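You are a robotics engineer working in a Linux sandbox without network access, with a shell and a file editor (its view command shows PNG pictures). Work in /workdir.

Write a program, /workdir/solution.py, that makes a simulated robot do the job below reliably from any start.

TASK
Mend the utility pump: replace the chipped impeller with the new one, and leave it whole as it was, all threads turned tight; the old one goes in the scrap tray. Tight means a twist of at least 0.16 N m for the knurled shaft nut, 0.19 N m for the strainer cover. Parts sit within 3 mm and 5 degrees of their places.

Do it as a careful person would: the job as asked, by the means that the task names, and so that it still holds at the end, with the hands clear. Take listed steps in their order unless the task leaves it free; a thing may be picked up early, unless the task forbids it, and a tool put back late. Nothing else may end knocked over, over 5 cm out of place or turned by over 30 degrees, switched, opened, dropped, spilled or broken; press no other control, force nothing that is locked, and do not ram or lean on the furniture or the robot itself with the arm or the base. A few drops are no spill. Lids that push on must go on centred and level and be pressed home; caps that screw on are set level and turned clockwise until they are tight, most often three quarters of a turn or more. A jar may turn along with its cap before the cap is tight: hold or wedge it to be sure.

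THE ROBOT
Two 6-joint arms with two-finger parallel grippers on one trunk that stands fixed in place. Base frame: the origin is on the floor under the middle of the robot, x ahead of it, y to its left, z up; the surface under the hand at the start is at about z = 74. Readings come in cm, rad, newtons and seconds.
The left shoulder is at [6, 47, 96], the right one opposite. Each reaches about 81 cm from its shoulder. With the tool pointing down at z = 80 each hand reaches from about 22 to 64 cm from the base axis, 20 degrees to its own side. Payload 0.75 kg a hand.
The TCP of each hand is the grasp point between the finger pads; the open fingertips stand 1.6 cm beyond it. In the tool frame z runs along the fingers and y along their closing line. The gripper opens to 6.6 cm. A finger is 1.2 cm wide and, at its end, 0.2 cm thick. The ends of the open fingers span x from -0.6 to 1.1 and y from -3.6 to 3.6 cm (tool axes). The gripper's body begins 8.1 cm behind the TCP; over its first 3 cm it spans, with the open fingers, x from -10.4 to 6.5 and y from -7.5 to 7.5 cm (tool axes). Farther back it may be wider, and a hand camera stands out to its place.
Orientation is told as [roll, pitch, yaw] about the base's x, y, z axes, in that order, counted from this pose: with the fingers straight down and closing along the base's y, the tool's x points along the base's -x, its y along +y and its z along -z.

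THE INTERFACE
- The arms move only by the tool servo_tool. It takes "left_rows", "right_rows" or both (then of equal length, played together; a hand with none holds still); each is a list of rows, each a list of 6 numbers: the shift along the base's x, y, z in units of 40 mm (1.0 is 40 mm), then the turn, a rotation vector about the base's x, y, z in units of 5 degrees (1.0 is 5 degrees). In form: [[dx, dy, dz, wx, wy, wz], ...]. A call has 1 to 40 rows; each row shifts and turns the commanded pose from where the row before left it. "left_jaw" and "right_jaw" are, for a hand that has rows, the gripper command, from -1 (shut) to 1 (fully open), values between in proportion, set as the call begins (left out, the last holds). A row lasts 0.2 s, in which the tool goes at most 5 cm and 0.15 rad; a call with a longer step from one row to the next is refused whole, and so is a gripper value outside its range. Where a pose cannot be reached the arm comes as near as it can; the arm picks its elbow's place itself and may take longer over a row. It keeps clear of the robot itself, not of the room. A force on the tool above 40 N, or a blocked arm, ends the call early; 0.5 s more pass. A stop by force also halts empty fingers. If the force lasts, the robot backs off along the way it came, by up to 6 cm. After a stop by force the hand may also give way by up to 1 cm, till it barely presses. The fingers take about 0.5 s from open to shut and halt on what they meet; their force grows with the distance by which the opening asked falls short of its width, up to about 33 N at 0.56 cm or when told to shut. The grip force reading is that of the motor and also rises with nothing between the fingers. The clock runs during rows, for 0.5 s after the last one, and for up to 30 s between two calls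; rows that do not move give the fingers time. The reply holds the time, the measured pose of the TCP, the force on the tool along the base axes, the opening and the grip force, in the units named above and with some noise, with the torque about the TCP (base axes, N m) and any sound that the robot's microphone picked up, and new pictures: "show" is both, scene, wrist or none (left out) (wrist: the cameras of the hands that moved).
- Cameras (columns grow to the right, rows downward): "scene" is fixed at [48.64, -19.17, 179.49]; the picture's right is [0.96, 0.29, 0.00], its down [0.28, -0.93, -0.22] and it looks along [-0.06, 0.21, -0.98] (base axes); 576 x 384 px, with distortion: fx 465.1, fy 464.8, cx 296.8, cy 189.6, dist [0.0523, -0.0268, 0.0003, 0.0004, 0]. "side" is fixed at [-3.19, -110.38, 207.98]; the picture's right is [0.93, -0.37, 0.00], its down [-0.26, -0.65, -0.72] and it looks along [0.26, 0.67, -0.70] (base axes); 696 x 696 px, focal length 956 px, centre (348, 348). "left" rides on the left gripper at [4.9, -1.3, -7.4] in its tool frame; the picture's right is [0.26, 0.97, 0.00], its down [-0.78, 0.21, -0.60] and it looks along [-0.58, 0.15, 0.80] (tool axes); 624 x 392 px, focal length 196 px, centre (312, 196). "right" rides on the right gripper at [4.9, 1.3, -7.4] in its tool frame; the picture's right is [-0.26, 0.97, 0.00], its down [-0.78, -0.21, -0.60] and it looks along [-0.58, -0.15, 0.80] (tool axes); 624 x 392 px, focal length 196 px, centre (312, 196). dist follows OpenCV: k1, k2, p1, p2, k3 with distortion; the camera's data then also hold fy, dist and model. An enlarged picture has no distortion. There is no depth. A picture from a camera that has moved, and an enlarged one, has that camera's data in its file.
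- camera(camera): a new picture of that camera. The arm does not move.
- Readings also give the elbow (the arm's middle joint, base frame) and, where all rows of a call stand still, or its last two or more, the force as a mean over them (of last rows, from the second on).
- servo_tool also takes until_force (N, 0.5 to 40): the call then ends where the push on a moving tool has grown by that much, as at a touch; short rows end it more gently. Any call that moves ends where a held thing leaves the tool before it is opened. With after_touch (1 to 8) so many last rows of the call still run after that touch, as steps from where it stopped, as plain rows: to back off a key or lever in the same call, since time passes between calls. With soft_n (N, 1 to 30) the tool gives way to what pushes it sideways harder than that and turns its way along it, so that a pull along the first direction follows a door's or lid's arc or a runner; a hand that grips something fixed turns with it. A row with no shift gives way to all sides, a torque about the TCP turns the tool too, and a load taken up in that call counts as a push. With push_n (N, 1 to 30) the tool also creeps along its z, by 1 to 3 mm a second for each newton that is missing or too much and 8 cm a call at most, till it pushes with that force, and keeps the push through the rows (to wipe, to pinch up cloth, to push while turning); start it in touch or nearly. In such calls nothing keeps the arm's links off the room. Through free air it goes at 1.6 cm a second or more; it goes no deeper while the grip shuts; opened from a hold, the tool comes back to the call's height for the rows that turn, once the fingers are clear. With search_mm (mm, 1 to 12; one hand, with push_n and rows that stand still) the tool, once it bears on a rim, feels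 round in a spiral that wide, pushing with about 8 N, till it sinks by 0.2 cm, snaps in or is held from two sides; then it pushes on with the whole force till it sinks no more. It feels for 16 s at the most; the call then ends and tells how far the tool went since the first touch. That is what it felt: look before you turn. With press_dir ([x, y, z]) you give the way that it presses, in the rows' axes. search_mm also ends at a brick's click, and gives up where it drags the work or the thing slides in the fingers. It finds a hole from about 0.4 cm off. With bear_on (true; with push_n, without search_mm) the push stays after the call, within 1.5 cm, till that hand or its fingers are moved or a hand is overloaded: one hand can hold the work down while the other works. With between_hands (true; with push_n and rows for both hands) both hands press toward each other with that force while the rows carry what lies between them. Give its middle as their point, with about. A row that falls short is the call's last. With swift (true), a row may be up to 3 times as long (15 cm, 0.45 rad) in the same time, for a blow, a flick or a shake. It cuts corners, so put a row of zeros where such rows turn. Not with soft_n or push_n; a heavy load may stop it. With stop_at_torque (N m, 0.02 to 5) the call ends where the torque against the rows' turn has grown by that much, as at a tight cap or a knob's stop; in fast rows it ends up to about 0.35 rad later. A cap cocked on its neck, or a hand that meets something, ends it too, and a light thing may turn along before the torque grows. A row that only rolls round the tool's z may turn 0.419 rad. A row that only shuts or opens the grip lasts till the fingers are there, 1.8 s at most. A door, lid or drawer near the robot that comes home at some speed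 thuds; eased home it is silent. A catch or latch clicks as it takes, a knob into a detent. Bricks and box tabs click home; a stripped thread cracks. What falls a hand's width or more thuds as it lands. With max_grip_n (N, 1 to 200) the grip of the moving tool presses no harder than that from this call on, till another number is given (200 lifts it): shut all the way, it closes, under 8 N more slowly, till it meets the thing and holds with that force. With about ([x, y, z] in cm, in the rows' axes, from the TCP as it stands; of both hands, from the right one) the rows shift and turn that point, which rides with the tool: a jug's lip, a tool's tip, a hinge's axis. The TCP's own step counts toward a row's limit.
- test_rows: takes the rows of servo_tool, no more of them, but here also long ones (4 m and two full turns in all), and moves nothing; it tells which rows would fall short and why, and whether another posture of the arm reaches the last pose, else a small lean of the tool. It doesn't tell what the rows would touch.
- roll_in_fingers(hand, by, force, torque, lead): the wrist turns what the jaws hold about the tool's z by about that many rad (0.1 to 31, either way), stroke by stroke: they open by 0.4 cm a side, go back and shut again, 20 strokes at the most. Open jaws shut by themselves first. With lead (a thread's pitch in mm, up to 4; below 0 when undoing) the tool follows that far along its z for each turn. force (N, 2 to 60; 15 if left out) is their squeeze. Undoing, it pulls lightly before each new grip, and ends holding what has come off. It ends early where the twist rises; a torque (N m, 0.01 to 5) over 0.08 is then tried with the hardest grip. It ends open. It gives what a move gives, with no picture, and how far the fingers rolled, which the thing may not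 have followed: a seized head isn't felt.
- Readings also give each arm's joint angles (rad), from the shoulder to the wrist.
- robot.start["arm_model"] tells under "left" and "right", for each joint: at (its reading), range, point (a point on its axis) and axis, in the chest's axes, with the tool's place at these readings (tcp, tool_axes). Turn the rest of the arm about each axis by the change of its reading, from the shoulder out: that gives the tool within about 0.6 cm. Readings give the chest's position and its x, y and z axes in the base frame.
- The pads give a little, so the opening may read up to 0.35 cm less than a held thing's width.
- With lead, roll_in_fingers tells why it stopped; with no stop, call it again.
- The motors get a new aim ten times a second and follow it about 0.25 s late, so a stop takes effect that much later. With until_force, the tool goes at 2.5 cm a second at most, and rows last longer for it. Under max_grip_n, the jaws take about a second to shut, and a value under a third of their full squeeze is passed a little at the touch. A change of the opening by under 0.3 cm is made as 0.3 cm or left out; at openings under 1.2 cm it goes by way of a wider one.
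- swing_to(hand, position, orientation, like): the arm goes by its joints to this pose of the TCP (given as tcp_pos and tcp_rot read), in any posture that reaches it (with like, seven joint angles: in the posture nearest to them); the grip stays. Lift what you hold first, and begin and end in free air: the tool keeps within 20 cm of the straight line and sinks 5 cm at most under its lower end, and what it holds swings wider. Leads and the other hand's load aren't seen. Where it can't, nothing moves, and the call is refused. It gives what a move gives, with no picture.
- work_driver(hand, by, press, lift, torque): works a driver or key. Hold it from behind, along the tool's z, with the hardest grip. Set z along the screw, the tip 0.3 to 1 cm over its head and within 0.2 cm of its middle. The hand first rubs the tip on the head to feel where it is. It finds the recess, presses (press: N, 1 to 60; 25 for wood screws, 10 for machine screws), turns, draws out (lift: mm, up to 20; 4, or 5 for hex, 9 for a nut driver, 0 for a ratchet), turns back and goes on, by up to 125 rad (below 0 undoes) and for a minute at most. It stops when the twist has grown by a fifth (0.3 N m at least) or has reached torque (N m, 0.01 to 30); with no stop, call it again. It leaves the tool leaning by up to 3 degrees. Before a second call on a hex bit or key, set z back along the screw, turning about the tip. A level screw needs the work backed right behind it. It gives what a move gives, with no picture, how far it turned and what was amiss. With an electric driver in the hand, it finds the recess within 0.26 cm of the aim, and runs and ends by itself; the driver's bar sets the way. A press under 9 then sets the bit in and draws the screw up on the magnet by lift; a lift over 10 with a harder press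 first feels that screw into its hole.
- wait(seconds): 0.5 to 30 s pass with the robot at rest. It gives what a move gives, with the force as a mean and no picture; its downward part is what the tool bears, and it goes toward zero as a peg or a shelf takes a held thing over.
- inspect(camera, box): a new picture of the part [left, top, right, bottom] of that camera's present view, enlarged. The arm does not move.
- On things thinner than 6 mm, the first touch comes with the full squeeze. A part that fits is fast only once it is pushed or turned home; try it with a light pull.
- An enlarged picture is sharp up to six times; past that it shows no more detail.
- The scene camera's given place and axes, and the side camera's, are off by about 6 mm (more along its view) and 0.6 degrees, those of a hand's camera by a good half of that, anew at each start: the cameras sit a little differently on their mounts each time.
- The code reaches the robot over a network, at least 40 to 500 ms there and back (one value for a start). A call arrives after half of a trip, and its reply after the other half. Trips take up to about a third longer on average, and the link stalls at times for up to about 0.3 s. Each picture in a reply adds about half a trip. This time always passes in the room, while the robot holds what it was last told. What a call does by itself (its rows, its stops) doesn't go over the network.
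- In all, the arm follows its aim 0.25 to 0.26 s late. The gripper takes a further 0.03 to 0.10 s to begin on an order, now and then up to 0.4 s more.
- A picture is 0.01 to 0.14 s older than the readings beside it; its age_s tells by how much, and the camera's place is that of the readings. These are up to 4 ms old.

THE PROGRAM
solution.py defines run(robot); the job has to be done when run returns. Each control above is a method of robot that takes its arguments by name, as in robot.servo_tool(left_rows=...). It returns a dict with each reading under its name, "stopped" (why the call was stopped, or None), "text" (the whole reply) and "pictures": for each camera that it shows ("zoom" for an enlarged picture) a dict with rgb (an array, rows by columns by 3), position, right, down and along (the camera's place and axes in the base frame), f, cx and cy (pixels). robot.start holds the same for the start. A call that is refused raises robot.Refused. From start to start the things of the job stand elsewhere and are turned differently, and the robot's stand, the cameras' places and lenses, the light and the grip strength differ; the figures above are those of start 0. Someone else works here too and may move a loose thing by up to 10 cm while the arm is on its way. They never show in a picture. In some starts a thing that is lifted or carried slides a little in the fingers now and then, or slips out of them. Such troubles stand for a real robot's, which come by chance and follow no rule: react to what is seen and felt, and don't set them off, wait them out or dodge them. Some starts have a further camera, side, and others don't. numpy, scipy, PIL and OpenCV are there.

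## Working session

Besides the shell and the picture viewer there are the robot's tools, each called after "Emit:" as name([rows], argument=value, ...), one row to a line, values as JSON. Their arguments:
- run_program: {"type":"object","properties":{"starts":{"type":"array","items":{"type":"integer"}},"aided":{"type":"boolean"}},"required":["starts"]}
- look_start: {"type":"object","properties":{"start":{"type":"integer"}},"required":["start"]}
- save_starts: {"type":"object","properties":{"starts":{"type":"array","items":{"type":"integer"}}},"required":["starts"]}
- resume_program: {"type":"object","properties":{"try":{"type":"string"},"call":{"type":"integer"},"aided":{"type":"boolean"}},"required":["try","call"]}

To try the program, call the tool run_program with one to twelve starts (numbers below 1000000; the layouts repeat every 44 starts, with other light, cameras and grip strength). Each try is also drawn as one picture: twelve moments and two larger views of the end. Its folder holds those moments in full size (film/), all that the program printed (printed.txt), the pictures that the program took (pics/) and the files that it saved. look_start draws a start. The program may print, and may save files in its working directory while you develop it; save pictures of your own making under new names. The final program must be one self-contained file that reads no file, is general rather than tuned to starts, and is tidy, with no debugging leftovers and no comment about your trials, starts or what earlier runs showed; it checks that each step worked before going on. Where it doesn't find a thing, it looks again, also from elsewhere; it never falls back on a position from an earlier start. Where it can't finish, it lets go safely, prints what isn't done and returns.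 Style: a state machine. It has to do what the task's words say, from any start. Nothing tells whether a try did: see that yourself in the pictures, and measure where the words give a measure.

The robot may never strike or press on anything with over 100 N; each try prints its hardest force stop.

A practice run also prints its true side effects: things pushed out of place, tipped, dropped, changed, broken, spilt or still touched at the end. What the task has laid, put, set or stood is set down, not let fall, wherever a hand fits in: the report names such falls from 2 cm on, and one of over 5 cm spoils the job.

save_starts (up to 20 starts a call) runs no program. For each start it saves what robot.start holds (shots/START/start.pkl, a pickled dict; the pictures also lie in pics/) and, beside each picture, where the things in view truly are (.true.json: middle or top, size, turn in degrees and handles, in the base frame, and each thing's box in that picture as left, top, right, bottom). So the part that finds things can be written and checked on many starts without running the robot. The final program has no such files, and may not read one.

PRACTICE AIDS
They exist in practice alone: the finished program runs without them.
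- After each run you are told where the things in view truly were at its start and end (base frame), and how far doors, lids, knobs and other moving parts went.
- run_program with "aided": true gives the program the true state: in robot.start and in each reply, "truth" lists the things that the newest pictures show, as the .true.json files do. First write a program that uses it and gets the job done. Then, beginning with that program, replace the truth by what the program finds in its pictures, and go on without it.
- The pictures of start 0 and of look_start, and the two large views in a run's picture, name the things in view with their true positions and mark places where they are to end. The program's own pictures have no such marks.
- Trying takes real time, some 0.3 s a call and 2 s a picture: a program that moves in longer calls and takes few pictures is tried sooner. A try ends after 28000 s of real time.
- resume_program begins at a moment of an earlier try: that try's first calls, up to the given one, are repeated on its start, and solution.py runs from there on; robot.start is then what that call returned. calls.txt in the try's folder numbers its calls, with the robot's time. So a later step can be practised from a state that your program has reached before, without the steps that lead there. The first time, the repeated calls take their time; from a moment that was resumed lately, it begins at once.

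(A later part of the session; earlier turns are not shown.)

```bash
cd /workdir; cat src/e_hand.py
```

```text
# ---------------------------------------------------------------- cameras and hands

PAD_DEPTH = 1.0         # how far beyond the TCP the pads take a part
STROKE = 5.48           # the wrist's turn between two grips
ROWS = 40               # in one call
ROOMY = 2.0             # reach to spare on the way from place to place
DEAD_BAND = np.array([0.4, 0.4, 0.7])       # how far from its command a free hand may come to rest


class Setback(Exception):
    """A step didn't work."""


class Dropped(Setback):
    def __init__(self, part, place):
        super().__init__(f"the {part.name} has left the fingers")
        self.part, self.place = part, place


def tool_pose(p, yaw, lean=(0, 0, 0)):
    """The pose of a tool that points down, is turned by yaw and then leant by a rotation vector."""
    return Pose(p, turn(np.array(lean, float)) @ spin(yaw) @ DOWN)


def pad_point(part):
    return np.array([part.ahead, 0.04, PAD_DEPTH])


def grasp_pose(part, foot, yaw, lean=0.0):
    """The tool's pose round a part that stands at foot; it leans back about the fingers' closing line."""
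    R = spin(yaw) @ turn([0, -lean, 0]) @ DOWN
    return Pose(foot + UP * (part.pinch + 0.4 * np.sin(lean)) - R @ pad_point(part), R)


def gripper_points(opening):
    """Points on the outside of the fingers, the body and the camera, in the tool's frame."""
    fingers = [(0.3 + x * (0.55 + 0.25 * d), opening / 2 + 0.25 + 0.46 * d, FINGER_TIP - d)
               for d in (0, 1, 2.5, 4, 6) for x in (-1, 0, 1)]
    body = [(x, y, -8.1) for x, y in ((2.3, 7.5), (-2.3, 7.5), (0, 7.5), (-3, 4), (-7, 2.9), (-10.4, 2.9), (-10.4, 0))]
    half = np.array(fingers + body + [(6.5, 0, -6.2), (6.2, 2.8, -6.2), (3.5, 3.5, -6.2)])
    return np.r_[half, half * [1, -1, 1]]


def clearance(points, posts):
    """How far points stay from upright posts, given as rows of x, y, radius and top."""
    across = np.linalg.norm(points[..., None, :2] - posts[:, :2], axis=-1) - posts[:, 2]
    return np.maximum(across, points[..., None, 2] - posts[:, 3]).min(axis=(-1, -2))


class Link:
    """The robot, with its newest readings."""

    def __init__(self, robot):
        self.robot, self.start, self.readings = robot, robot.start, dict(robot.start)

    def call(self, control, **arguments):
        reply = getattr(self.robot, control)(**arguments)
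        self.readings.update(reply)
        return reply


class Camera:
    def __init__(self, link, name):
        self.link, self.name = link, name

    def placed(self, picture):
        return View(picture)

    def zoom(self, box):
        return self.link.call("inspect", camera=self.name, box=[int(round(b)) for b in box])["pictures"]["zoom"]

    def view(self, points=None):
        """A new picture; given points, it is enlarged as far as it holds them."""
        if points is not None:
            whole = self.placed(self.link.start["pictures"][self.name])
            frame, u = np.array([whole.width, whole.height]), np.clip(whole.pixels(points), 0, [whole.width, whole.height])
            reach = frame * max((np.ptp(u, axis=0) / frame).max() / 2, 1 / 12)
            if reach[0] < 0.45 * frame[0]:
                middle = np.clip((u.min(0) + u.max(0)) / 2, reach, frame - reach)
                return self.placed(self.zoom([*(middle - reach), *(middle + reach)]))
        return self.placed(self.link.call("camera", camera=self.name)["pictures"][self.name])


class Hand(Camera):
    """One arm. Poses are true ones: the readings are corrected by what the hand's camera sees of the board."""

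    def __init__(self, link, side):
        super().__init__(link, side)
        model = link.start["arm_model"][side]
        chest = Pose(link.start["chest position"], np.array(link.start["chest axes"]).T)
        self.shoulder, elbow, wrist = chest(np.array(model["point"])[[1, 3, 5]])
        self.upper_arm, self.forearm = size(elbow - self.shoulder), size(wrist - elbow)
        self.droop = np.arccos(unit(elbow - self.shoulder)[2]) + model["range"][1][1] - model["at"][1] - 0.03
        self.length = size(chest(model["tcp"]) - wrist)
        self.home = tool_pose(self.shoulder + [24, 0, 8], 0)
        self.mount = nominal_mount(side)
        self.offset, self.twist, self.lost = np.zeros(3), np.eye(3), True
        self.aim, self.adrift = self.read, False        # the commanded pose; a pushing call shifts it unseen
        self.load, self.grip = None, None               # the part in the fingers and its pose in the tool's frame

    def value(self, name):
        return self.link.readings[f"{self.name}_{name}"]

    @property
    def read(self):
        return Pose(self.value("tcp_pos"), Rotation.from_euler("xyz", self.value("tcp_rot")).as_matrix() @ DOWN)

    @property
    def pose(self):
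        return self.as_true(self.read)

    @property
    def opening(self):
        return self.value("gripper_width")

    def as_true(self, pose):
        return Pose(pose.p + self.offset, self.twist @ pose.R)

    def as_read(self, pose):
        return Pose(pose.p - self.offset, self.twist.T @ pose.R)

    # ---- seeing

    def placed(self, picture):
        view = View(picture, self.pose @ self.mount)
        for hull in finger_hulls(self.opening):
            view.hide(self.pose(hull))
        return view

    def calibrate(self):
        width, height = self.link.start["pictures"][self.name]["rgb"].shape[1::-1]
        mount = find_mount(self.zoom([0.34 * width, 0.27 * height, 0.66 * width, 0.59 * height]), self.name, self.opening)
        self.mount = mount or self.mount
        return mount is not None

    def locate(self, board):
        """Corrects the hand's pose by the board's outline, if enough of it is in sight."""
        view = self.view()
        if self.load:
            view.hide(self.load.hull(self.pose @ self.grip, 0.2))
        fit = fit_board(view, board, self.pose.p, self.lost)
        if np.sum(fit.agree >= 8) < (3 if self.lost else 2) or fit.count < (60 if self.lost else 35):
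            return False
        true = board @ fit.pose.inv() @ self.pose
        self.offset, self.twist, self.lost = true.p - self.read.p, true.R @ self.read.R.T, False
        return True

    def lookout(self, point, R, distance):
        """The tool pose with these axes from which a point is seen well clear of the fingers."""
        return self.eased(Pose(point - R @ self.mount(distance * np.array([0, -0.47, 0.88])), R), spare=ROOMY)

    # ---- reach

    def heading(self, p):
        """The yaw that the tool has at p with its last joint in the middle."""
        return float(np.arctan2(*(p - self.shoulder)[1::-1]))

    def split(self, pose):
        """A tool pose's yaw, as the last joint can reach it, and its lean."""
        lean = swing(-UP, pose.R[:, 2])
        heading = self.heading(pose.p)
        return heading + wrap(Pose(R=turn(-lean) @ pose.R @ DOWN).yaw - heading), lean

    def slack(self, pose):
        """How many cm of reach the arm has to spare at this pose; the upper arm can droop only so far."""
        read = self.as_read(pose)
        wrist = read.p - self.length * read.R[:, 2] - self.shoulder
        out, up = size(wrist[:2]), wrist[2]
        pitch = min(np.arctan2(out, up), self.droop)
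        return self.forearm - np.hypot(out - self.upper_arm * np.sin(pitch), up - self.upper_arm * np.cos(pitch))

    def eased(self, pose, point=(0, 0, 0), spare=0.9):
        """The pose, leant about a point of the tool toward the shoulder as far as the arm needs to reach it."""
        axis = np.cross(UP, unit((self.shoulder - pose.p) * [1, 1, 0]))
        for _ in range(8):
            short = spare - self.slack(pose)
            if short < 0.02:
                break
            pose = pose.moved(rotation=axis * min(short / self.length, 0.1), pivot=pose(point))
        return pose

    def placing(self, foot, yaw):
        """The tool's pose that has the load stand level at foot, turned by yaw."""
        return self.eased(Pose(foot, spin(yaw)) @ self.grip.inv(), self.grip.p)

    def load_yaw(self, yaw):
        """The yaw of the level load when the tool has this one."""
        R = self.grip.R.T
        return yaw - Pose(R=turn(-swing(-UP, R[:, 2])) @ R @ DOWN).yaw

    def outline(self):
        points = gripper_points(self.opening)
        return np.r_[points, self.load.hull(self.grip)] if self.load else points

    # ---- moving

    def follow(self, aims, rest=0, opening=None, **options):
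        """Runs through commanded poses, one a row; gives why the robot stopped early, if it did."""
        path = [self.aim, *(self.as_read(self.eased(self.as_true(aim), spare=0.6)) for aim in aims)]
        path += path[-1:] * rest
        rows = [[*((b.p - a.p) / 4), *(rotvec(b.R @ a.R.T) / (5 * DEG))] for a, b in zip(path, path[1:])]
        if opening is not None:
            options[f"{self.name}_jaw"] = float(np.clip(opening / 3.3 - 1, -1, 1))
        for first in range(0, len(rows), ROWS):
            reply = self.link.call("servo_tool", **{f"{self.name}_rows": rows[first:first + ROWS]}, **options)
            last, stopped = min(first + ROWS, len(rows)), reply["stopped"]
            self.aim, self.adrift = path[last], self.adrift or "push_n" in options
            cut = re.search(r"(?:stopped in|out of reach.*?) row (\d+)", reply["text"])
            if stopped or cut:
                k = min(first + int(cut[1]), last) if cut else last
                self.aim = self.read if "measured" in (stopped or "") else self.reached(path[k - 1], path[k])
                self.aim = self.aim if stopped else Pose(self.read.p, self.aim.R)
                return stopped
        return None

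    def reached(self, a, b):
        """The pose on a row's line that lies nearest to the measured one."""
        row = np.r_[b.p - a.p, 20 * rotvec(b.R @ a.R.T)]
        got = np.r_[self.read.p - a.p, 20 * rotvec(self.read.R @ a.R.T)]
        row *= got @ row / max(row @ row, 1e-9)
        return a.moved(row[:3], row[3:] / 20)

    def way(self, a, b, step):
        """Poses from a to b, at most step cm apart, that keep the last joint within its range."""
        (yaw0, lean0), (yaw1, lean1) = self.split(a), self.split(b)
        n = int(max(size(b.p - a.p) / step, (abs(yaw1 - yaw0) + size(lean1 - lean0)) / 0.13)) + 1
        return [tool_pose(a.p + s * (b.p - a.p), yaw0 + s * (yaw1 - yaw0), lean0 + s * (lean1 - lean0))
                for s in np.arange(1, n + 1) / n]

    def go(self, target, step=3.0, **options):
        """Moves through free air, where the measured pose tells about where the command lies."""
        if self.adrift:
            self.aim, self.adrift = Pose(self.read.p, self.aim.R), False
        stopped = self.follow(self.way(self.aim, self.as_read(target), step), 1, **options)
        self.aim = Pose(self.read.p + np.clip(self.aim.p - self.read.p, -DEAD_BAND, DEAD_BAND), self.aim.R)
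        return stopped

    def nudge(self, shift=(0, 0, 0), rotation=(0, 0, 0), step=0.4):
        return self.follow(self.way(self.aim, self.aim.moved(shift, rotation), step), 1)

    def rise(self, height, step=1.0):
        """Goes straight up, however far below the hand its command lay."""
        goal = self.pose.p + UP * height
        for _ in range(4):
            shift = goal - self.pose.p
            if shift[2] > 0.6:
                self.nudge([*(0.5 * shift[:2]), shift[2] + 0.4], step=step)
        self.check_load()

    def level(self, target, angle=0.9 * DEG):
        """Leads the soft wrist into the target's orientation."""
        for _ in range(5):
            rotation = rotvec(target.R @ self.pose.R.T)
            if size(rotation) > angle:
                self.nudge(rotation=0.8 * rotation)

    def settle(self, target, point, across=0.1, along=0.18):
        """Leads a point of the tool to its target by adding what the soft arm falls short to the command."""
        lag, moved = self.aim.p - self.read.p, 1.0
        for _ in range(16):
            shift, strain = target(point) - self.pose(point), self.aim.p - self.read.p - lag
            if size(shift[:2]) < across and abs(shift[2]) < along:
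                return True
            if size(strain[:2]) > 1.2 or abs(strain[2]) > 2.2:
                break
            dz = 0.0
            if abs(shift[2]) > 0.7 * along and (size(shift[:2]) < 0.3 or shift[2] < -2.2 or shift[2] > 0):
                dz = np.clip(0.7 * shift[2] + 0.12 * np.sign(shift[2]) * (moved < 0.02), -1.2, 1.2)
            z = self.pose.p[2]
            self.nudge([*(0.8 * shift[:2]), dz])
            moved = abs(self.pose.p[2] - z) if dz else 1.0
        shift = target(point) - self.pose(point)
        return size(shift[:2]) < 2 * across and abs(shift[2]) < 2 * along

    def lower(self, foot, first=0.0, until=-1.0):
        """Steers the load down toward foot until it rests or is only until cm above it; gives its height there.

        first is how much higher it may meet something. The joints follow truly only while they keep moving
        one way, so the hand never pauses to correct sideways.
        """
        idle, friction = 0.0, [3.5]
        for _ in range(40):
            shift, z = foot - self.pose(self.grip.p), self.pose.p[2]
            if -shift[2] < until:
                break
            dz = np.clip(0.4 * (-shift[2] - first), 0.3, 1.2)
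            self.nudge([*(0.7 * shift[:2] * (idle < 0.1)), -dz])
            self.check_load()
            sunk, force = z - self.pose.p[2], self.value("ft_force")[2]
            idle, friction = (0.0, friction + [force]) if sunk > 0.6 * dz else (idle + dz - sunk, friction)
            if idle > 0.1 and force > np.median(friction) + 5.5 or idle > 2.4:
                self.nudge(UP * 0.3 * idle)
                break
        return self.pose(self.grip.p)[2] - foot[2]

    def roll(self, angle, rise=0.0, step=0.25, rest=1, **options):
        """Turns the last joint, counter-clockwise from above, and rises by so many cm meanwhile."""
        n, axis = int(abs(angle) / step) + 1, -self.aim.R[:, 2]
        aims = [self.aim.moved(UP * rise * s, axis * angle * s) for s in np.arange(1, n + 1) / n]
        try:
            return self.follow(aims, rest, **options)
        except self.link.robot.Refused:
            if step < 0.15:
                raise
            return self.roll(angle, rise, 0.14, rest, **options)

    def roll_to(self, yaw, **options):
        return self.roll(yaw - self.split(self.pose)[0], **options)

    def wiggle(self, force):
        """Turns the load to and fro while pulling it up with this force, or pressing it down with a negative one."""
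        pivot = self.aim(self.grip.p)
        aims = [self.aim.moved(rotation=UP * 4.5 * DEG * np.sin(k * np.pi / 4), pivot=pivot) for k in range(1, 17)]
        self.follow(aims, 1, push_n=abs(force), press_dir=[0, 0, np.sign(force)])
        self.check_load()

    def comes_away(self):
        """Whether the load follows a light pull."""
        z = self.pose.p[2]
        self.follow([], 10, push_n=3, press_dir=[0, 0, 1])
        self.check_load()
        return self.pose.p[2] - z > 0.4

    def twist_step(self):
        """Turns a little clockwise and gives the torque against it."""
        self.roll(-2.2 * DEG, rest=2)
        return self.value("moment")[2]

    # ---- holding

    def grab(self, part, pose):
        """Shuts the fingers on a part that stands at pose, and tells whether they have it."""
        grip = self.pose.inv() @ pose
        self.follow([], 3, opening=0)
        if abs(self.opening - part.width) > 0.2:
            self.follow([], 3, opening=part.gape)
            return False
        self.load, self.grip = part, grip.moved([0, pad_point(part)[1] - grip([0, 0, part.pinch])[1], 0])
        return True

    def let_go(self, gape, rise=2.0):
        self.load = None
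        if self.adrift:
            self.aim, self.adrift = Pose(self.read.p, self.aim.R), False
        top = self.aim.raised(rise + max(self.read.p[2] - self.aim.p[2], 0))
        self.follow([self.aim] * 3 + self.way(self.aim, top, 1.0), 1, opening=gape)

    def check_load(self):
        if self.load and self.opening < self.load.width - 0.7:
            part, self.load = self.load, None
            raise Dropped(part, self.pose(self.grip.p))
```

```bash
cd /workdir; cat src/f_bench.py
```

```text
# ---------------------------------------------------------------- the bench: what is where, and moving things about

LEANS = np.array([0, 10, 20, 30]) * DEG


class Bench:
    def __init__(self, robot):
        self.link = Link(robot)
        self.hands = [Hand(self.link, side) for side in ("left", "right")]
        self.cameras = [Camera(self.link, name) for name in ("scene", "side") if name in robot.start["pictures"]]
        self.worker = self.scrapper = None          # the hands that reach the pump and the tray
        self.board = self.pump = None
        self.mounted = {OLD, NUT, COVER}
        self.places = {}                            # where each loose thing was last seen
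        self.uneven = []                            # spots of the board where nothing can be set down
        self.vanes = {}                             # how whole each pair of an impeller's vanes looks

    def holder(self, part):
        return next((hand for hand in self.hands if hand.load is part), None)

    def taker(self, part):
        return self.scrapper if part is OLD else self.worker

    def height(self, pose):
        return pose.p[2] - self.pump.p[2]

    # ---- room to move

    def posts(self, but=None):
        """The pump and the loose things as upright posts."""
        x, y, z = self.pump.p
        posts = [(x, y, 8.3, BOARD_Z + 2.2), (x, y, 5.7, z + 0.4), (*self.pump([7, 0, 0])[:2], 2.2, z),
                 (x, y, COVER.radius, z + COVER.height) if COVER in self.mounted else (x, y, 3.6, z + SHAFT_TOP + 0.3)]
        return np.array(posts + [(*pose.p[:2], thing.radius, pose.p[2] + thing.height)
                                 for thing, pose in self.places.items()
                                 if thing is not but and thing not in self.mounted and not self.holder(thing)])

    def surroundings(self, part, foot):
        """The posts that count for a grasp at foot; beyond the board's far edge something tall may stand."""
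        fence = [(*self.board([BOARD_HALF[0] + 500 + gap, 0, 0])[:2], 500, top) for gap, top in ((2, 80), (4.5, 86), (6.5, 102))]
        return np.r_[self.posts(part)[4 if foot[2] > self.pump.p[2] - 1 else 0:], fence]

    def merit(self, hand, tool, part, posts):
        """The least of the room round the open gripper and the reach to spare, in cm, up to 2."""
        return min(clearance(tool(gripper_points(part.gape)), posts), hand.slack(tool) - 0.5, 2.0)

    def cleared(self, hand, poses, floor):
        """By how much these poses have to be raised to keep the hand clear of things and above a floor."""
        points = np.array([pose(hand.outline()) for pose in poses])
        rise = max(floor - points[..., 2].min(), 0.0)
        while clearance(points + UP * rise, self.posts()).min() < 2.0:
            rise += 0.5
        return rise

    def travel(self, hand, target, **options):
        """Goes up as far as needed, across and down."""
        here, stops = hand.pose, []
        if size((target.p - here.p)[:2]) > 1.5 or size(rotvec(target.R @ here.R.T)) > 10 * DEG:
            low = min(here.p[2], target.p[2])
            ends = [pose.raised(low - pose.p[2]) for pose in (here, target)]
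            safe = low + 0.6 + self.cleared(hand, ends[:1] + hand.way(*ends, 3.0), BOARD_Z + COVER.height + 1.5)
            stops = [hand.eased(pose.raised(safe - pose.p[2]), spare=ROOMY) for pose in (here, target) if safe - pose.p[2] > 0.9]
        for stop in stops + [target]:
            for _ in range(2):
                stopped = hand.go(stop, **options)
                hand.check_load()
                if stopped:
                    raise Setback(f"the {hand.name} hand was stopped on its way")
                if size(stop.p - hand.pose.p) < 1.4:
                    break

    def send_home(self, *hands):
        for hand in hands:
            if size(hand.pose.p - hand.home.p) > 5:
                self.travel(hand, hand.home)

    def bring(self, hand, target, **options):
        """Takes one hand to work, with the other out of its way."""
        self.send_home(*(other for other in self.hands if other is not hand))
        self.travel(hand, target, **options)

    def look_from(self, hand, point, R, distance=22.0):
        pose = hand.lookout(point, R, distance)
        self.bring(hand, hand.eased(pose.raised(self.cleared(hand, [pose], BOARD_Z + 6)), spare=ROOMY))

    # ---- looking

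    def support(self, view, thing, foot):
        """Where along the line of sight the thing stands: on the board or beside it."""
        face = foot + UP * thing.face
        on_board = np.all(np.abs(self.board.inv()(view.on_plane(face, BOARD_Z + thing.face))[:2]) < BOARD_HALF)
        return view.on_plane(face, (BOARD_Z if on_board and thing is not TRAY else TABLE_Z) + thing.face) - UP * thing.face

    def search(self, camera, thing, centre, half):
        """Looks for a thing on the level of centre and notes where it is; gives whether it was there."""
        view = camera.view(centre + lattice(half + thing.radius, half + thing.radius, *np.eye(3)[:2]))
        for foot in likely_places(view, thing, centre, half):
            guess = Pose(foot if foot[2] > BOARD_Z + 5 else self.support(view, thing, foot))
            if self.examine(camera, thing, guess, 3.0 if thing is TRAY else 0.3 + 0.3 * thing.radius, 1.3):
                return True
        return False

    def examine(self, camera, thing, guess, doubt, depth):
        """Looks closely at a thing and notes where it is; gives whether it was there."""
        view = camera.view(thing.hull(guess, doubt + 0.4))
        load = getattr(camera, "load", None)
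        if load:
            view.hide(load.hull(camera.pose @ camera.grip, 0.2))
        fit = fit_thing(view, thing, guess, doubt, depth)
        if fit.share < 0.52 or fit.count < 20 or not is_like(view, thing, fit):
            return False
        self.note(thing, fit)
        return True

    def note(self, thing, fit):
        self.places[thing] = fit.pose
        if thing.shape is impeller_shape:
            self.vanes[thing] = (fit.agree[:6] / np.maximum(fit.seen[:6], 1)).reshape(2, 3).min(0)

    def overlook(self, thing, centre):
        """Looks for a thing with the fixed cameras, ever wider, and then with the hands' from along the board."""
        self.send_home(*self.hands)
        for camera in self.cameras:
            if any(self.search(camera, thing, centre, half) for half in (15, 30, 60)):
                return
        for y in (0, -20, 20, -40, 40):
            point = np.array([*self.board([0, y, 0])[:2], centre[2]])
            hand = min(self.hands, key=lambda hand: size(point - hand.shoulder))
            self.look_from(hand, point + UP * 8, spin(hand.heading(point)) @ DOWN)
            if self.search(hand, thing, point, 25):
                return
        raise Setback(f"the {thing.name} is nowhere to be seen")

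    def find(self, part):
        """Brings a hand over a loose part and sees where it now is."""
        for again in (False, True):
            if again:
                self.overlook(part, np.array([*self.places[part].p[:2], BOARD_Z]))
            _, hand, tool = self.own_grasp(part) if self.own_grasp(part)[0] > 0.6 else self.any_grasp(part)
            place = self.places[part].p
            self.look_from(hand, place, tool.R)
            hand.locate(self.board)
            levels = [(np.array([*place[:2], BOARD_Z]), 14)]
            if size((place - self.pump.p)[:2]) < 10:
                levels.append((self.pump([0, 0, 1.2]), 6))
            if any(self.search(hand, part, centre, half) for centre, half in levels):
                return
        raise Setback(f"the {part.name} can't be seen from close by")

    def see_load(self, hand, view):
        """Measures how the load sits in the fingers; it may have slid or pivoted there."""
        part, guess = hand.load, hand.pose @ hand.grip
        fits = []
        for angle in np.array([0, 12, -12, 25, -25]) * DEG:
            start = guess.moved(rotation=hand.pose.R[:, 1] * angle, pivot=hand.pose(pad_point(part)))
            fits.append(fit_thing(view, part, start, 0.6, 0.6, 6 * DEG))
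            if fits[-1].share > 0.62:
                break
        fit = max(fits, key=lambda fit: fit.share)
        if fit.share < 0.4:
            raise Setback(f"the {part.name} can't be made out in the fingers")
        hand.grip = hand.pose.inv() @ fit.pose
        return fit.pose

    def feel(self, hand):
        hand.check_load()
        self.see_load(hand, hand.view(hand.load.hull(hand.pose @ hand.grip, 1.2)))

    def sight(self, part):
        """Measures the pump, and a part on it or in the hand above it, in one picture; gives the part's pose."""
        hand = self.worker
        guess = hand.pose @ hand.grip if hand.load else self.places[part]
        view = hand.view(np.r_[self.pump(arc(FLANGE_RADIUS + 0.6, 0, 12)[0]), part.hull(guess, 0.8)])
        if hand.load:
            pose = self.see_load(hand, view)
        else:
            fit = fit_thing(view, part, Pose(guess.p, spin(guess.yaw)), 0.7)
            if fit.share < 0.42:
                raise Setback(f"the {part.name} isn't to be seen on the pump")
            self.note(part, fit)
            pose = fit.pose
        view.hide(part.hull(pose, 0.1))
        fit = fit_pump(view, self.pump, 0.7)
        if fit.count < 20 or fit.share < 0.4:
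            raise Setback("the pump's flange can't be made out")
        self.pump = Pose(fit.pose.p, spin(fit.pose.yaw))
        if part is NUT and not hand.load:       # its size tells its distance less well than the shaft's axis does
            ray, off = pose([0, 0, part.height]) - view.pose.p, self.pump.p - pose.p
            pose = self.places[part] = Pose(pose.p + ray * (off[:2] @ ray[:2]) / (ray[:2] @ ray[:2]))
        return pose

    # ---- choosing grasps and spots

    def grasp_yaws(self, hand, part, pose):
        """The tool's yaws to choose from, each with its drawback. An impeller is taken by two vane tips."""
        heading = hand.heading(pose.p)
        if part.shape is not impeller_shape:
            return [(heading + turned, 0.2 * abs(turned)) for turned in np.arange(-150, 151, 30) * DEG]
        whole = self.vanes.get(part, np.ones(3))
        turns = [(wrap(pose.yaw + (60 * k - 91) * DEG - heading), whole.max() - whole[k % 3]) for k in range(6)]
        return [(heading + turned, 0.2 * abs(turned) + flaw) for turned, flaw in turns if abs(turned) < 2.7]

    def best_grasp(self, part, pose, hands, leans):
        """The merit, hand and tool pose of the best way to take a part that stands at pose."""
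        posts, options = self.surroundings(part, pose.p), []
        for hand, lean in itertools.product(hands, leans):
            for yaw, drawback in self.grasp_yaws(hand, part, pose):
                tool = grasp_pose(part, pose.p, yaw, lean)
                merit = self.merit(hand, tool, part, posts)
                options.append((merit - drawback - lean - (merit < 0.6), merit, hand, tool))
        return max(options, key=lambda option: option[0])[1:]

    def tray_lean(self):
        """How far the tool has to lean to reach into the tray; some lean also keeps its body back from what stands there."""
        hand, foot = self.scrapper, self.places[TRAY].p
        leans = np.arange(15, 41, 5) * DEG
        return next((lean for lean in leans if hand.slack(grasp_pose(OLD, foot, hand.heading(foot), lean)) > 2), leans[-1])

    def own_grasp(self, part, pose=None):
        """The best grasp with which the part can go straight to where it belongs."""
        leans = [0.0] if part.thread else LEANS if part is NEW else [self.tray_lean()]
        return self.best_grasp(part, pose or self.places[part], [self.taker(part)], leans)

    def any_grasp(self, part):
        return self.best_grasp(part, self.places[part], self.hands, LEANS)

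    def free_spot(self, hand):
        """The foot and yaw at which to set the load down, so that it can be taken from there to where it belongs."""
        part, options = hand.load, []
        posts = self.surroundings(part, self.board.p)
        taken = np.r_[posts, [(*spot[:2], 3.8, 100) for spot in self.uneven]]
        end = np.sign(self.board.inv()(self.worker.shoulder)[1])
        for spot in lattice(24, 2, *np.eye(3)[:2]):
            foot = self.board(spot)
            room = clearance(foot[None], taken) - part.radius
            if np.any(np.abs(spot[:2]) > BOARD_HALF - max(part.radius + 0.6, 3.4)) or room < 1.0:
                continue
            liking = 0.1 * min(room, 6) + (0.04 * min(end * spot[1], 20) - 0.03 * abs(spot[0] + 2) if part.thread else 0)
            for turned in np.arange(-90, 91, 30) * DEG:
                yaw = hand.load_yaw(hand.heading(foot) + turned)
                tool = hand.placing(foot, yaw)
                score = liking - 0.2 * abs(turned) - (7 + 3 * abs(turned)) * (tool @ hand.grip).tilt
                options.append((score, self.merit(hand, tool, part, posts) if hand.slack(tool) < 0.7 else
                                min(clearance(tool(gripper_points(part.gape)), posts), 2.0), foot, yaw))
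        best = (-np.inf, None, None)
        for score, merit, foot, yaw in sorted(options, key=lambda option: -option[0] - option[1]):
            if score + merit <= best[0]:
                break
            merit = min(merit, self.own_grasp(part, Pose(foot, spin(yaw)))[0])
            if merit > 0.8 and score + merit > best[0]:
                best = (score + merit, foot, yaw)
        if best[1] is None:
            raise Setback(f"there is no room to set the {part.name} down")
        return best[1:]

    # ---- picking up and setting down

    def pick(self, hand, part, tool):
        """Takes a part that was just found, with about this tool pose, and lifts it a little."""
        grip = tool.inv() @ Pose(self.places[part].p, spin(self.places[part].yaw))
        period = part.period if part.shape is impeller_shape else 1e-9

        def target():
            pose, yaw = self.places[part], (tool @ grip).yaw
            return hand.eased(Pose(pose.p, spin(yaw + wrap(pose.yaw - yaw, period))) @ grip.inv(), pad_point(part))

        self.bring(hand, target().raised(4.5), opening=part.gape)
        hand.level(target())
        for above in (1.6, 0.0):
            if not self.examine(hand, part, self.places[part], 0.8, 0.5):
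                raise Setback(f"the {part.name} isn't where it was")
            hand.level(target(), 2 * DEG)
            settled = hand.settle(target().raised(above), pad_point(part), along=0.5 if above else 0.18)
        if not (settled and hand.grab(part, self.places[part])):
            hand.let_go(part.gape, 5.0)
            raise Setback(f"the fingers didn't get the {part.name}")
        hand.rise(3.5)
        self.feel(hand)

    def set_down(self, hand, foot, yaw):
        """Lowers the load onto foot from above it, and lets go once it rests there."""
        part = hand.load
        self.travel(hand, hand.placing(foot + UP * 3.5, yaw))
        self.feel(hand)
        target = hand.placing(foot, yaw)
        hand.level(target, 1.5 * DEG)
        first = part.radius * np.sin((target @ hand.grip).tilt)
        if hand.lower(foot, first + 0.3) > first + 0.9:
            self.uneven.append(foot)
            hand.rise(3.5)
            raise Setback(f"something is in the way of the {part.name}")
        self.places[part] = Pose([*hand.pose(hand.grip.p)[:2], foot[2]], spin((hand.pose @ hand.grip).yaw))
        hand.let_go(part.gape, 4.0)
```

```bash
cd /workdir; cat src/g_job.py; cat dev/dbg.py; cat dev/mk.sh
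```

```text
# ---------------------------------------------------------------- the job

class Job(Bench):
    """Each public method is the action of a state; it returns when its step is done, or raises Setback."""

    def __init__(self, robot):
        super().__init__(robot)
        self.hexagon = None         # the yaw of the shaft's hexagon on the pump
        self.setbacks = Counter()

    def survey(self, _):
        for hand in self.hands:
            hand.go(hand.home, opening=6.6)
        self.board = self._board()
        self.pump = self.board @ Pose(FLANGE)
        for hand in self.hands:
            self._acquaint(hand)
        self.overlook(COVER, self.pump.p)
        self.pump = Pose([*self.places[COVER].p[:2], self.pump.p[2]], self.pump.R)
        self.overlook(NEW, self.board.p)
        self.uneven = [self.places[NEW].p]
        self.overlook(TRAY, np.array([*self.board.p[:2], TABLE_Z]))
        self.scrapper = min(self.hands, key=lambda hand: size(self.places[TRAY].p - hand.shoulder))
        self.worker = max(self.hands, key=lambda hand: hand.slack(grasp_pose(COVER, self.pump.p, 0)) + 2 * (hand is self.scrapper))

    def _board(self):
        for camera in self.cameras:
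            fit = find_board(camera.view())
            if fit.share > 0.6 and np.sum(fit.agree > 15) >= 3:
                return fit.pose
        for hand in self.hands:
            hand.go(tool_pose([24, 0.25 * hand.shoulder[1], 108], 0))
            fit = find_board(hand.view())
            hand.go(hand.home)
            if fit.share > 0.4 and np.sum(fit.agree > 10) >= 3:
                return fit.pose
        raise Setback("the board is nowhere to be seen")

    def _acquaint(self, hand):
        """Finds where the hand's camera sits on it, and then where the hand truly is."""
        side, calibrated = np.sign(hand.shoulder[1]), False
        for x, y, yaw in ((-10, 20, 0), (-8, 16, -0.5), (-12, 24, 0.5), (-6, 12, -1.0)):
            if hand.lost or not calibrated:
                self.bring(hand, hand.eased(tool_pose(self.board([x, side * y, 26]), side * yaw)))
                calibrated = calibrated or hand.calibrate()
                hand.locate(self.board)
        if hand.lost or not calibrated:
            raise Setback(f"the {hand.name} hand can't get its bearings")

    # ---- work on the pump

    def _come_over(self, part, yaw):
        """Brings the open hand over a part on the pump and looks at it."""
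        hand = self.worker
        if hand.load:
            hand.let_go(part.gape)
        if part not in self.places:
            self.places[part] = self.pump @ Pose([0, 0, part.seat])
        hover = hand.eased(grasp_pose(part, self.places[part].p + UP * 3.5, yaw), pad_point(part))
        self.bring(hand, hover, opening=part.gape)
        hand.locate(self.board)
        hand.level(hover)
        self.sight(part)

    def _take_hold(self, part, yaw):
        """Grips a part on the pump from just above it; gives the height of its foot."""
        hand = self.worker
        for _ in range(3):
            pose = self.sight(part)
            target = hand.eased(grasp_pose(part, pose.p, yaw), pad_point(part))
            hand.level(target, 2 * DEG)
            if hand.settle(target, pad_point(part), 0.12, 0.2) and hand.grab(part, pose):
                return self.height(pose)
            hand.let_go(part.gape)
        raise Setback(f"the fingers didn't get the {part.name} on the pump")

    def _wind_back(self, part, yaw):
        self.worker.let_go(part.gape)
        self.worker.roll_to(yaw, step=0.4)

    def _lift_off(self, part):
        hand = self.worker
        self.mounted.discard(part)
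        hand.rise(SHAFT_TOP + 2.2 - self.height(hand.pose @ hand.grip), step=0.5)

    def _offer(self, part, yaw, first, touch, across):
        """Brings the load over the pump and lowers it until it rests; gives its pose in the pump's frame.

        At the height first it has to be within across cm of the axis; at the height touch it should come to rest.
        """
        hand = self.worker
        self.bring(hand, hand.placing(self.pump([0, 0, first + 3.2]), yaw))
        hand.locate(self.board)
        self.feel(hand)
        for _ in range(4):
            target = hand.placing(self.pump([0, 0, first + 2.7]), yaw)
            hand.level(target)
            hand.settle(target, hand.grip.p, 0.25, 0.4)
            self.sight(part)
            hand.lower(self.pump([0, 0, first]), until=1.3)
            self.sight(part)
            hand.lower(self.pump([0, 0, first]), until=0.4)
            if size((hand.pose(hand.grip.p) - self.pump.p)[:2]) < across:
                break
        hand.lower(self.pump([0, 0, touch]), first - touch)
        pose = self.sight(part)
        return self.pump.inv() @ pose

    def _back_off(self, part, why):
        self._lift_off(part)
        raise Setback(f"the {part.name} {why}")

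    def unscrew(self, part):
        hand, thread = self.worker, part.thread
        yaw = hand.heading(self.pump.p) - STROKE / 2
        rise = thread.lead * STROKE / (2 * np.pi)
        self._come_over(part, yaw)
        for _ in range(int((thread.mouth - part.seat) / rise) + 6):
            height = self._take_hold(part, yaw) + rise
            hand.roll(STROKE, rise)
            if height > thread.mouth - 0.18 and hand.opening > part.width - 0.3 and hand.comes_away():
                return self._lift_off(part)
            self.places[part] = self.places[part].raised(rise)
            self._wind_back(part, yaw)
        raise Setback(f"the {part.name} doesn't come loose")

    def pull(self, part):
        """Works the tight impeller up its hexagon by turning it to and fro."""
        hand = self.worker
        self._come_over(part, hand.heading(self.pump.p))
        if self.hexagon is None:
            self.hexagon = self.places[part].yaw - self.pump.yaw
        yaw = min(self.grasp_yaws(hand, part, self.places[part]), key=lambda option: option[1])[0]
        hand.roll_to(yaw)
        height = self._take_hold(part, yaw)
        start = hand.pose.p[2]
        for k in range(20):
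            hand.wiggle(min(5 + k / 3, 8))
            risen = hand.pose.p[2] - start
            self.places[part] = Pose(self.pump([0, 0, min(height + risen, HEX_TOP)]), self.places[part].R)
            if height + risen > HEX_TOP + 0.3 and self.height(self.sight(part)) > HEX_TOP + 0.15:
                return self._lift_off(part)
            if hand.opening < part.width - 0.25:
                break
        raise Setback(f"the {part.name} still sits on the shaft")

    def slip_on(self, part):
        """Threads the impeller over the shaft and starts it on the hexagon."""
        hand = self.worker
        yaw = hand.load_yaw(hand.heading(self.pump.p))
        yaw += wrap(self.pump.yaw + self.hexagon - yaw, part.period)
        if self._offer(part, yaw, SHAFT_TOP, HEX_TOP, 0.2).p[2] > HEX_TOP + 0.6:
            self._back_off(part, "rests on the shaft")
        for k in range(8):
            hand.wiggle(-5 - k / 2)
            pose = self.sight(part)
            if self.height(pose) < HEX_TOP - 0.3:
                self.mounted.add(part)
                self.places[part] = pose
                return
        self._back_off(part, "doesn't go onto the hexagon")

    def press_home(self, part):
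        hand = self.worker
        if not hand.load:
            self._come_over(part, hand.split(hand.pose)[0])
            yaw = min(self.grasp_yaws(hand, part, self.places[part]), key=lambda option: option[1])[0]
            hand.roll_to(yaw)
            self._take_hold(part, yaw)
        height = HEX_TOP
        for k in range(10):
            hand.wiggle(-min(8 + 1.5 * k, 18))
            before, height = height, self.height(self.sight(part))
            if height < part.seat + 0.15 and before - height < 0.07 or hand.opening < part.width - 0.2:
                break
        self.places[part] = Pose(self.pump([0, 0, part.seat]), spin(self.pump.yaw + self.hexagon))
        hand.nudge(UP * 0.5)
        hand.let_go(part.gape, 3.0)
        if self.height(self.sight(part)) > part.seat + 0.17:
            raise Setback(f"the {part.name} isn't home yet")

    def start_thread(self, part):
        """Sets the part on its thread, gives it a first turn and tries it with a light pull."""
        hand, thread = self.worker, part.thread
        yaw = hand.heading(self.pump.p) + STROKE / 2
        pose = self._offer(part, hand.load_yaw(yaw), thread.rim, thread.mouth, 0.6 * thread.play)
        if size(pose.p[:2]) > thread.play or pose.p[2] > thread.mouth + 0.3 or pose.tilt > 5 * DEG:
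            self._back_off(part, "doesn't enter its thread")
        start = hand.split(hand.pose)[0]
        if hand.roll_to(yaw - STROKE, step=0.2, push_n=3, stop_at_torque=0.15):
            hand.check_load()
            hand.roll_to(start)
            if hand.comes_away():
                self._back_off(part, "binds on its thread")
        elif hand.comes_away():
            self._back_off(part, "hasn't caught its thread")
        self.mounted.add(part)
        self.places[part] = Pose(self.pump([0, 0, thread.mouth - 0.8 * thread.lead]))
        self._wind_back(part, yaw)

    def tighten(self, part):
        hand, thread = self.worker, part.thread
        yaw = hand.heading(self.pump.p) + STROKE / 2
        rise = thread.lead * STROKE / (2 * np.pi)
        if hand.load or abs(hand.split(hand.pose)[0] - yaw) > 0.2:
            self._come_over(part, yaw)
        stopped = False
        for _ in range(int((thread.mouth - part.seat) / rise) + 8):
            friction = self._wrist_friction() if stopped else None
            left = self._take_hold(part, yaw - 10 * DEG * bool(stopped)) - part.seat
            if stopped and left < 0.2 and self._snug(part, friction):
                return hand.let_go(part.gape, 3.0)
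            step = 0.14 if left > 0.25 else 0.09
            angle = min(hand.split(hand.pose)[0] - yaw + STROKE, (ROWS - 0.5) * step)       # one call, one baseline for the torque
            stopped = hand.roll(-angle, -rise * angle / STROKE, step, rest=0, stop_at_torque=0.1)
            stopped = stopped or left < 0.04 or hand.opening < part.width - 0.2
            self._wind_back(part, yaw)
        raise Setback(f"the {part.name} doesn't get tight")

    def _wrist_friction(self):
        """The torque reading of the empty hand while it turns in small steps."""
        return np.mean([self.worker.twist_step() for _ in range(5)][1:])

    def _snug(self, part, friction):
        """Turns on in small steps until the twist is felt to be enough; False if it doesn't rise that far.

        The readings are noisy: the fewer of them there are, the further they have to lie above the mark.
        The pads slip over the knurl's corners and bite on its flats, so a falling twist is no reason to stop.
        """
        twists = []
        for k in range(25):
            twists.append(self.worker.twist_step() - friction)
            if any(np.mean(twists[-n:]) > part.thread.twist + 0.2 / n for n in range(1, len(twists) + 1)):
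                return True
            if k >= 11 and np.mean(twists[-12:]) < 0.05:
                break
        return False

    # ---- carrying

    def park(self, part):
        """Leaves the part standing free on the board, where the hand that needs it next can take it."""
        if not self.holder(part):
            self.find(part)
            if self.own_grasp(part)[0] > 0.6 and self.places[part].p[2] < BOARD_Z + 5:
                return
            merit, hand, tool = self.any_grasp(part)
            if merit < 0.2:
                raise Setback(f"no hand can get at the {part.name}")
            self.pick(hand, part, tool)
        hand = self.holder(part)
        foot, yaw = self.free_spot(hand)
        self.travel(hand, hand.placing(foot + UP * 12, yaw))
        hand.locate(self.board)
        self.set_down(hand, foot, yaw)

    def fetch(self, part):
        """Has the part in the hand that is to put it in place, in a grip that will do for that."""
        hand = self.taker(part)
        if self.holder(part):
            self.feel(self.holder(part))
        else:
            self.find(part)
            merit, _, tool = self.own_grasp(part)
            if merit > 0.6:
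                self.pick(hand, part, tool)
        if hand.load is not part or not self._well_held(hand):
            raise Setback(f"the {part.name} has to be taken anew")

    def _well_held(self, hand):
        part = hand.load
        pad = hand.grip.inv()(pad_point(part)) - UP * part.pinch
        if part is OLD:
            foot = self.places[TRAY].p
            return pad[2] > -0.9 and (hand.placing(foot, hand.load_yaw(hand.heading(foot))) @ hand.grip).tilt < 12 * DEG
        straight = -hand.grip.R[2, 2] > np.cos((7 if part.thread else 40) * DEG)
        return straight and size(pad[:2]) < 0.5 and abs(pad[2]) < 0.55 and abs(hand.opening - part.width) < 0.2

    def scrap(self, part):
        hand = self.scrapper

        def above(point):
            return hand.placing(point, hand.load_yaw(hand.heading(point)))

        def gate():
            toward = unit((self.places[TRAY].p - hand.shoulder) * [1, 1, 0])
            return np.array([*(hand.shoulder + 30 * toward)[:2], BOARD_Z + 10])

        for again in (False, True):
            if again:
                self.travel(hand, above(gate()))
                self.overlook(TRAY, self.places[TRAY].p)
            self.bring(hand, above(gate()))
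            self.look_from(hand, self.places[TRAY].p, above(self.places[TRAY].p).R, 30.0)
            if self.search(hand, TRAY, self.places[TRAY].p, 13):
                break
        else:
            raise Setback("the scrap tray can't be seen from close by")
        self.travel(hand, above(self.places[TRAY]([0, 0, TRAY.height + 4])))
        if not self.examine(hand, TRAY, self.places[TRAY], 1.0, 0.5):
            raise Setback("the scrap tray isn't where it was")
        floor = self.places[TRAY]([0, 0, TRAY_FLOOR])
        self.set_down(hand, floor, hand.load_yaw(hand.heading(floor)))
        self.look_from(hand, floor, hand.pose.R)
        inside = self.examine(hand, TRAY, self.places[TRAY], 1.0, 0.5) and self.examine(hand, part, self.places[part], 1.2, 0.5) \
            and np.abs(self.places[TRAY].inv()(self.places[part].p)[:2]).max() < 3.2
        self.travel(hand, tool_pose(gate() + UP * 10, hand.heading(floor)))
        if not inside:
            raise Setback(f"the {part.name} isn't seen in the tray")

    def withdraw(self, _):
        self.send_home(*self.hands)

    def give_up(self):
        """Sets down what a hand still holds, if it can, and clears both hands."""
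        for hand in self.hands:
            for _ in range(3):
                try:
                    if hand.load in self.mounted:
                        hand.let_go(hand.load.gape)
                    elif hand.load:
                        self.park(hand.load)
                    if self.pump:
                        self.send_home(hand)
                    break
                except Setback as setback:
                    print(f"While giving up: {setback}.")


STATES = {
    # state:            action, its part, the next state, the state after a setback
    "survey":           (Job.survey, None, "unscrew cover", "survey"),
    "unscrew cover":    (Job.unscrew, COVER, "park cover", "unscrew cover"),
    "park cover":       (Job.park, COVER, "unscrew nut", "park cover"),
    "unscrew nut":      (Job.unscrew, NUT, "park nut", "unscrew nut"),
    "park nut":         (Job.park, NUT, "pull old", "park nut"),
    "pull old":         (Job.pull, OLD, "pass old on", "pull old"),
    "pass old on":      (Job.park, OLD, "fetch old", "pass old on"),
    "fetch old":        (Job.fetch, OLD, "scrap old", "pass old on"),
    "scrap old":        (Job.scrap, OLD, "fetch new", "fetch old"),
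    "fetch new":        (Job.fetch, NEW, "slip new on", "re-lay new"),
    "re-lay new":       (Job.park, NEW, "fetch new", "re-lay new"),
    "slip new on":      (Job.slip_on, NEW, "press new home", "fetch new"),
    "press new home":   (Job.press_home, NEW, "fetch nut", "press new home"),
    "fetch nut":        (Job.fetch, NUT, "start nut", "re-lay nut"),
    "re-lay nut":       (Job.park, NUT, "fetch nut", "re-lay nut"),
    "start nut":        (Job.start_thread, NUT, "tighten nut", "fetch nut"),
    "tighten nut":      (Job.tighten, NUT, "fetch cover", "tighten nut"),
    "fetch cover":      (Job.fetch, COVER, "start cover", "re-lay cover"),
    "re-lay cover":     (Job.park, COVER, "fetch cover", "re-lay cover"),
    "start cover":      (Job.start_thread, COVER, "tighten cover", "fetch cover"),
    "tighten cover":    (Job.tighten, COVER, "withdraw", "tighten cover"),
    "withdraw":         (Job.withdraw, None, "done", "withdraw"),
}
PATIENCE = 6            # setbacks in one state


def step(job, state):
    """Runs one state and gives the next."""
    action, part, after, instead = STATES[state]
    try:
        action(job, part)
    except Setback as setback:
        print(f"{state}: {setback}.")
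        job.setbacks[state] += 1
        if isinstance(setback, Dropped):
            job.places[setback.part] = Pose([*setback.place[:2], BOARD_Z])
        if action in (Job.unscrew, Job.pull) and part not in job.mounted:
            return after
        return instead if job.setbacks[state] < PATIENCE else "give up"
    return after


def run(robot):
    job, state = Job(robot), "survey"
    while state not in ("done", "give up"):
        last, state = state, step(job, state)
    if state == "done":
        print("The new impeller is in, nut and cover are tight, and the old impeller lies in the scrap tray.")
        return
    job.give_up()
    undone = []
    while last != "withdraw":
        undone.append(last)
        last = STATES[last][2]
    print("Not done:", ", ".join(undone or ["withdraw"]) + ".")


# ======== development only
import pickle, traceback, time, os
np.set_printoptions(precision=2, suppress=True, linewidth=220)
LOG=[]; TRUTH={}; SNAP={}; TRACE=[]
THINGS={t.name:t for t in (COVER,NUT,OLD,NEW,TRAY)}
SHORT={'strainer cover':'cover','knurled':'nut','chipped':'old','new imp':'new','utility':'pump','scrap':'tray'}
def note(*a): TRACE.append(f"{len(LOG)+BASE[0]} t{NOW[0]:.0f} "+' '.join(str(x) for x in a))
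BASE=[0]; NOW=[0]
_call=Link.call
def _logged(self,control,**a):
    r=_call(self,control,**a); NOW[0]=self.readings['t']
    for t in r.get('truth',[]): TRUTH[t['name']]=t
    LOG.append(dict(n=len(LOG)+1+BASE[0],name=control,k=a,r={k:v for k,v in self.readings.items() if k not in('pictures','arm_model')},stopped=r.get('stopped'),pics={c:{k:v for k,v in p.items() if k!='rgb'} for c,p in r.get('pictures',{}).items()}))
    if r.get('stopped'): note('  STOP',r['stopped'][:110])
    for l in r.get('text','').split('\n'):
        if 'sound' in l or 'microphone' in l or 'heard' in l: note('  SOUND',l[:140])
    return r
Link.call=_logged
_view=Camera.view
def _v(self,points=None):
    v=_view(self,points); LOG[-1].update(vpose=(v.pose.p,v.pose.R),side=self.name)
    if isinstance(self,Hand): LOG[-1].update(mount=(self.mount.p,self.mount.R),tool=(self.pose.p,self.pose.R),load=self.load and self.load.name)
    return v
Camera.view=_v
def truth_of(name):
    key={'shaft nut':'knurled'}.get(name,name)
    for k,t in TRUTH.items():
        if key in k: return f"{t.get('centre') or t.get('top')} {t.get('foot_top_z')} y{t.get('yaw')} t{t.get('tilt')}"
    return ''
def fmt(x):
    if isinstance(x,Pose): return f"{x.p} y{x.yaw/DEG:.0f} t{x.tilt/DEG:.1f}"
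    if isinstance(x,Fit): return f"{fmt(x.pose)} {x.agree} sh{x.share:.2f}"
    if isinstance(x,Thing): return x.name
    if isinstance(x,(float,np.floating)): return f"{x:.2f}"
    if isinstance(x,tuple): return '('+', '.join(fmt(y) for y in x)+')'
    if isinstance(x,Camera): return x.name
    return str(x)
def hs(h):
    yaw,lean=h.split(h.pose)
    return f"{h.name[0]} {h.pose.p} y{yaw/DEG:.0f} {(lean[:2]/DEG).round(1)} F{np.round(h.value('ft_force'))} Mz{h.value('moment')[2]} w{h.opening}"
def traced(name,extra):
    f=globals()[name]
    def g(*a,**k):
        r=f(*a,**k); note('   ',name,extra(a,r)); return r
    globals()[name]=g
def _ft(a,r):
    LOG[-1].setdefault('fits',[]).append((a[1].name,r.pose.p,r.pose.R,r.share,a[2].p,a[2].R)); return f"{a[1].name} {fmt(r)} | {truth_of(a[1].name)}"
def _fp(a,r):
    LOG[-1].setdefault('fits',[]).append(('pump',r.pose.p,r.pose.R,r.share,a[1].p,a[1].R)); return f"{fmt(r)} {r.errors[:3]}"
traced('fit_thing',_ft); traced('fit_pump',_fp); traced('find_board',lambda a,r:fmt(r))
traced('fit_board',lambda a,r:f"{r.agree} d{r.pose.p-a[1].p} {(rotvec(r.pose.R@a[1].R.T)/DEG).round(1)} err{(r.errors[3:]/DEG).round(1)}")
traced('find_mount',lambda a,r:r and r.p)
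def tracem(cls,name):
    f=getattr(cls,name)
    def g(self,*a,**k):
        n=len(LOG); r=f(self,*a,**k)
        h=self if isinstance(self,Hand) else None
        note('  ',name,f'[{len(LOG)-n}]',fmt(r)[:120] if r is not None else '',hs(h) if h else '',('| '+truth_of(h.load.name)) if h and h.load else ''); return r
    setattr(cls,name,g)
for _n in 'go settle lower roll wiggle comes_away grab let_go level'.split(): tracem(Hand,_n)
for _n in 'free_spot'.split(): tracem(Bench,_n)
for _n in '_offer _snug _wrist_friction _well_held'.split(): tracem(Job,_n)
class _P(pickle.Pickler):
    def persistent_id(self,o):
        if isinstance(o,Thing): return 'T'+o.name
        if isinstance(o,Link): return 'L'
        if isinstance(o,type) and o in (Pose,Hand,Camera,Job): return 'C'+o.__name__
def snap(job):
    def enc(o):
        if isinstance(o,Thing): return ('T',o.name)
        if isinstance(o,Link): return ('L',)
        if isinstance(o,Pose): return ('P',o.p,o.R)
        if isinstance(o,Camera): return ('C',o.name)
        if isinstance(o,Counter): return ('N',dict(o))
        if isinstance(o,dict): return ('D',[(enc(k),enc(v)) for k,v in o.items()])
        if isinstance(o,set): return ('S',[enc(v) for v in o])
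        if isinstance(o,list): return ('A',[enc(v) for v in o])
        return ('V',o)
    return dict(job=enc(job.__dict__),hands=[enc(h.__dict__) for h in job.hands],readings={k:v for k,v in job.link.readings.items() if k!='pictures'})
def unsnap(job,s):
    cams={c.name:c for c in job.hands+job.cameras}
    def dec(o):
        k=o[0]
        return THINGS[o[1]] if k=='T' else job.link if k=='L' else Pose(o[1],o[2]) if k=='P' else cams[o[1]] if k=='C' else Counter(o[1]) if k=='N' else {dec(a):dec(b) for a,b in o[1]} if k=='D' else {dec(v) for v in o[1]} if k=='S' else [dec(v) for v in o[1]] if k=='A' else o[1]
    job.__dict__.update(dec(s['job']))
    for h,d in zip(job.hands,s['hands']): h.__dict__.update(dec(d))
    job.link.readings={**s['readings'],**job.link.readings}
_step=step
def step(job,state):
    SNAP[len(LOG)+BASE[0]]=(state,snap(job)); note('STATE',state,f'real {time.time()-T0:.0f}')
    print(f"[{len(LOG)+BASE[0]} t{NOW[0]:.0f} r{time.time()-T0:.0f}] {state}")
    if state==STOP_AT: return 'done'
    try: return _step(job,state)
    finally: save()
def save():
    pickle.dump(LOG,open('log.pkl','wb')); pickle.dump(SNAP,open('snap.pkl','wb')); open('trace.txt','w').write('\n'.join(TRACE)+'\n')
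_run=run; T0=time.time(); RESUME=None; STOP_AT=None
def run(robot):
    for t in robot.start.get('truth',[]): TRUTH[t['name']]=t
    try:
        if not RESUME: return _run(robot)
        d,n=RESUME; first=pickle.load(open(f'/workdir/runs/{d}/start.pkl','rb')); now=dict(robot.start); BASE[0]=n
        robot.start.update({**first,**now,'pictures':first['pictures']}); state,s=pickle.load(open(f'/workdir/runs/{d}/snap.pkl','rb'))[n]
        job=Job(robot); job.link.readings=now; unsnap(job,s); job.setbacks.clear()
        while state not in('done','give up'): state=step(job,state)
    except Exception: print(traceback.format_exc()[-1200:])
    finally:
        save(); pickle.dump(robot.start,open('start.pkl','wb'))
#!/bin/bash
# mk.sh ["python settings"]
cd /workdir; cat src/*.py dev/dbg.py > solution.py; echo "$1" >> solution.py; python3 -m py_compile solution.py && python3 -m pyflakes solution.py 2>/dev/null
```

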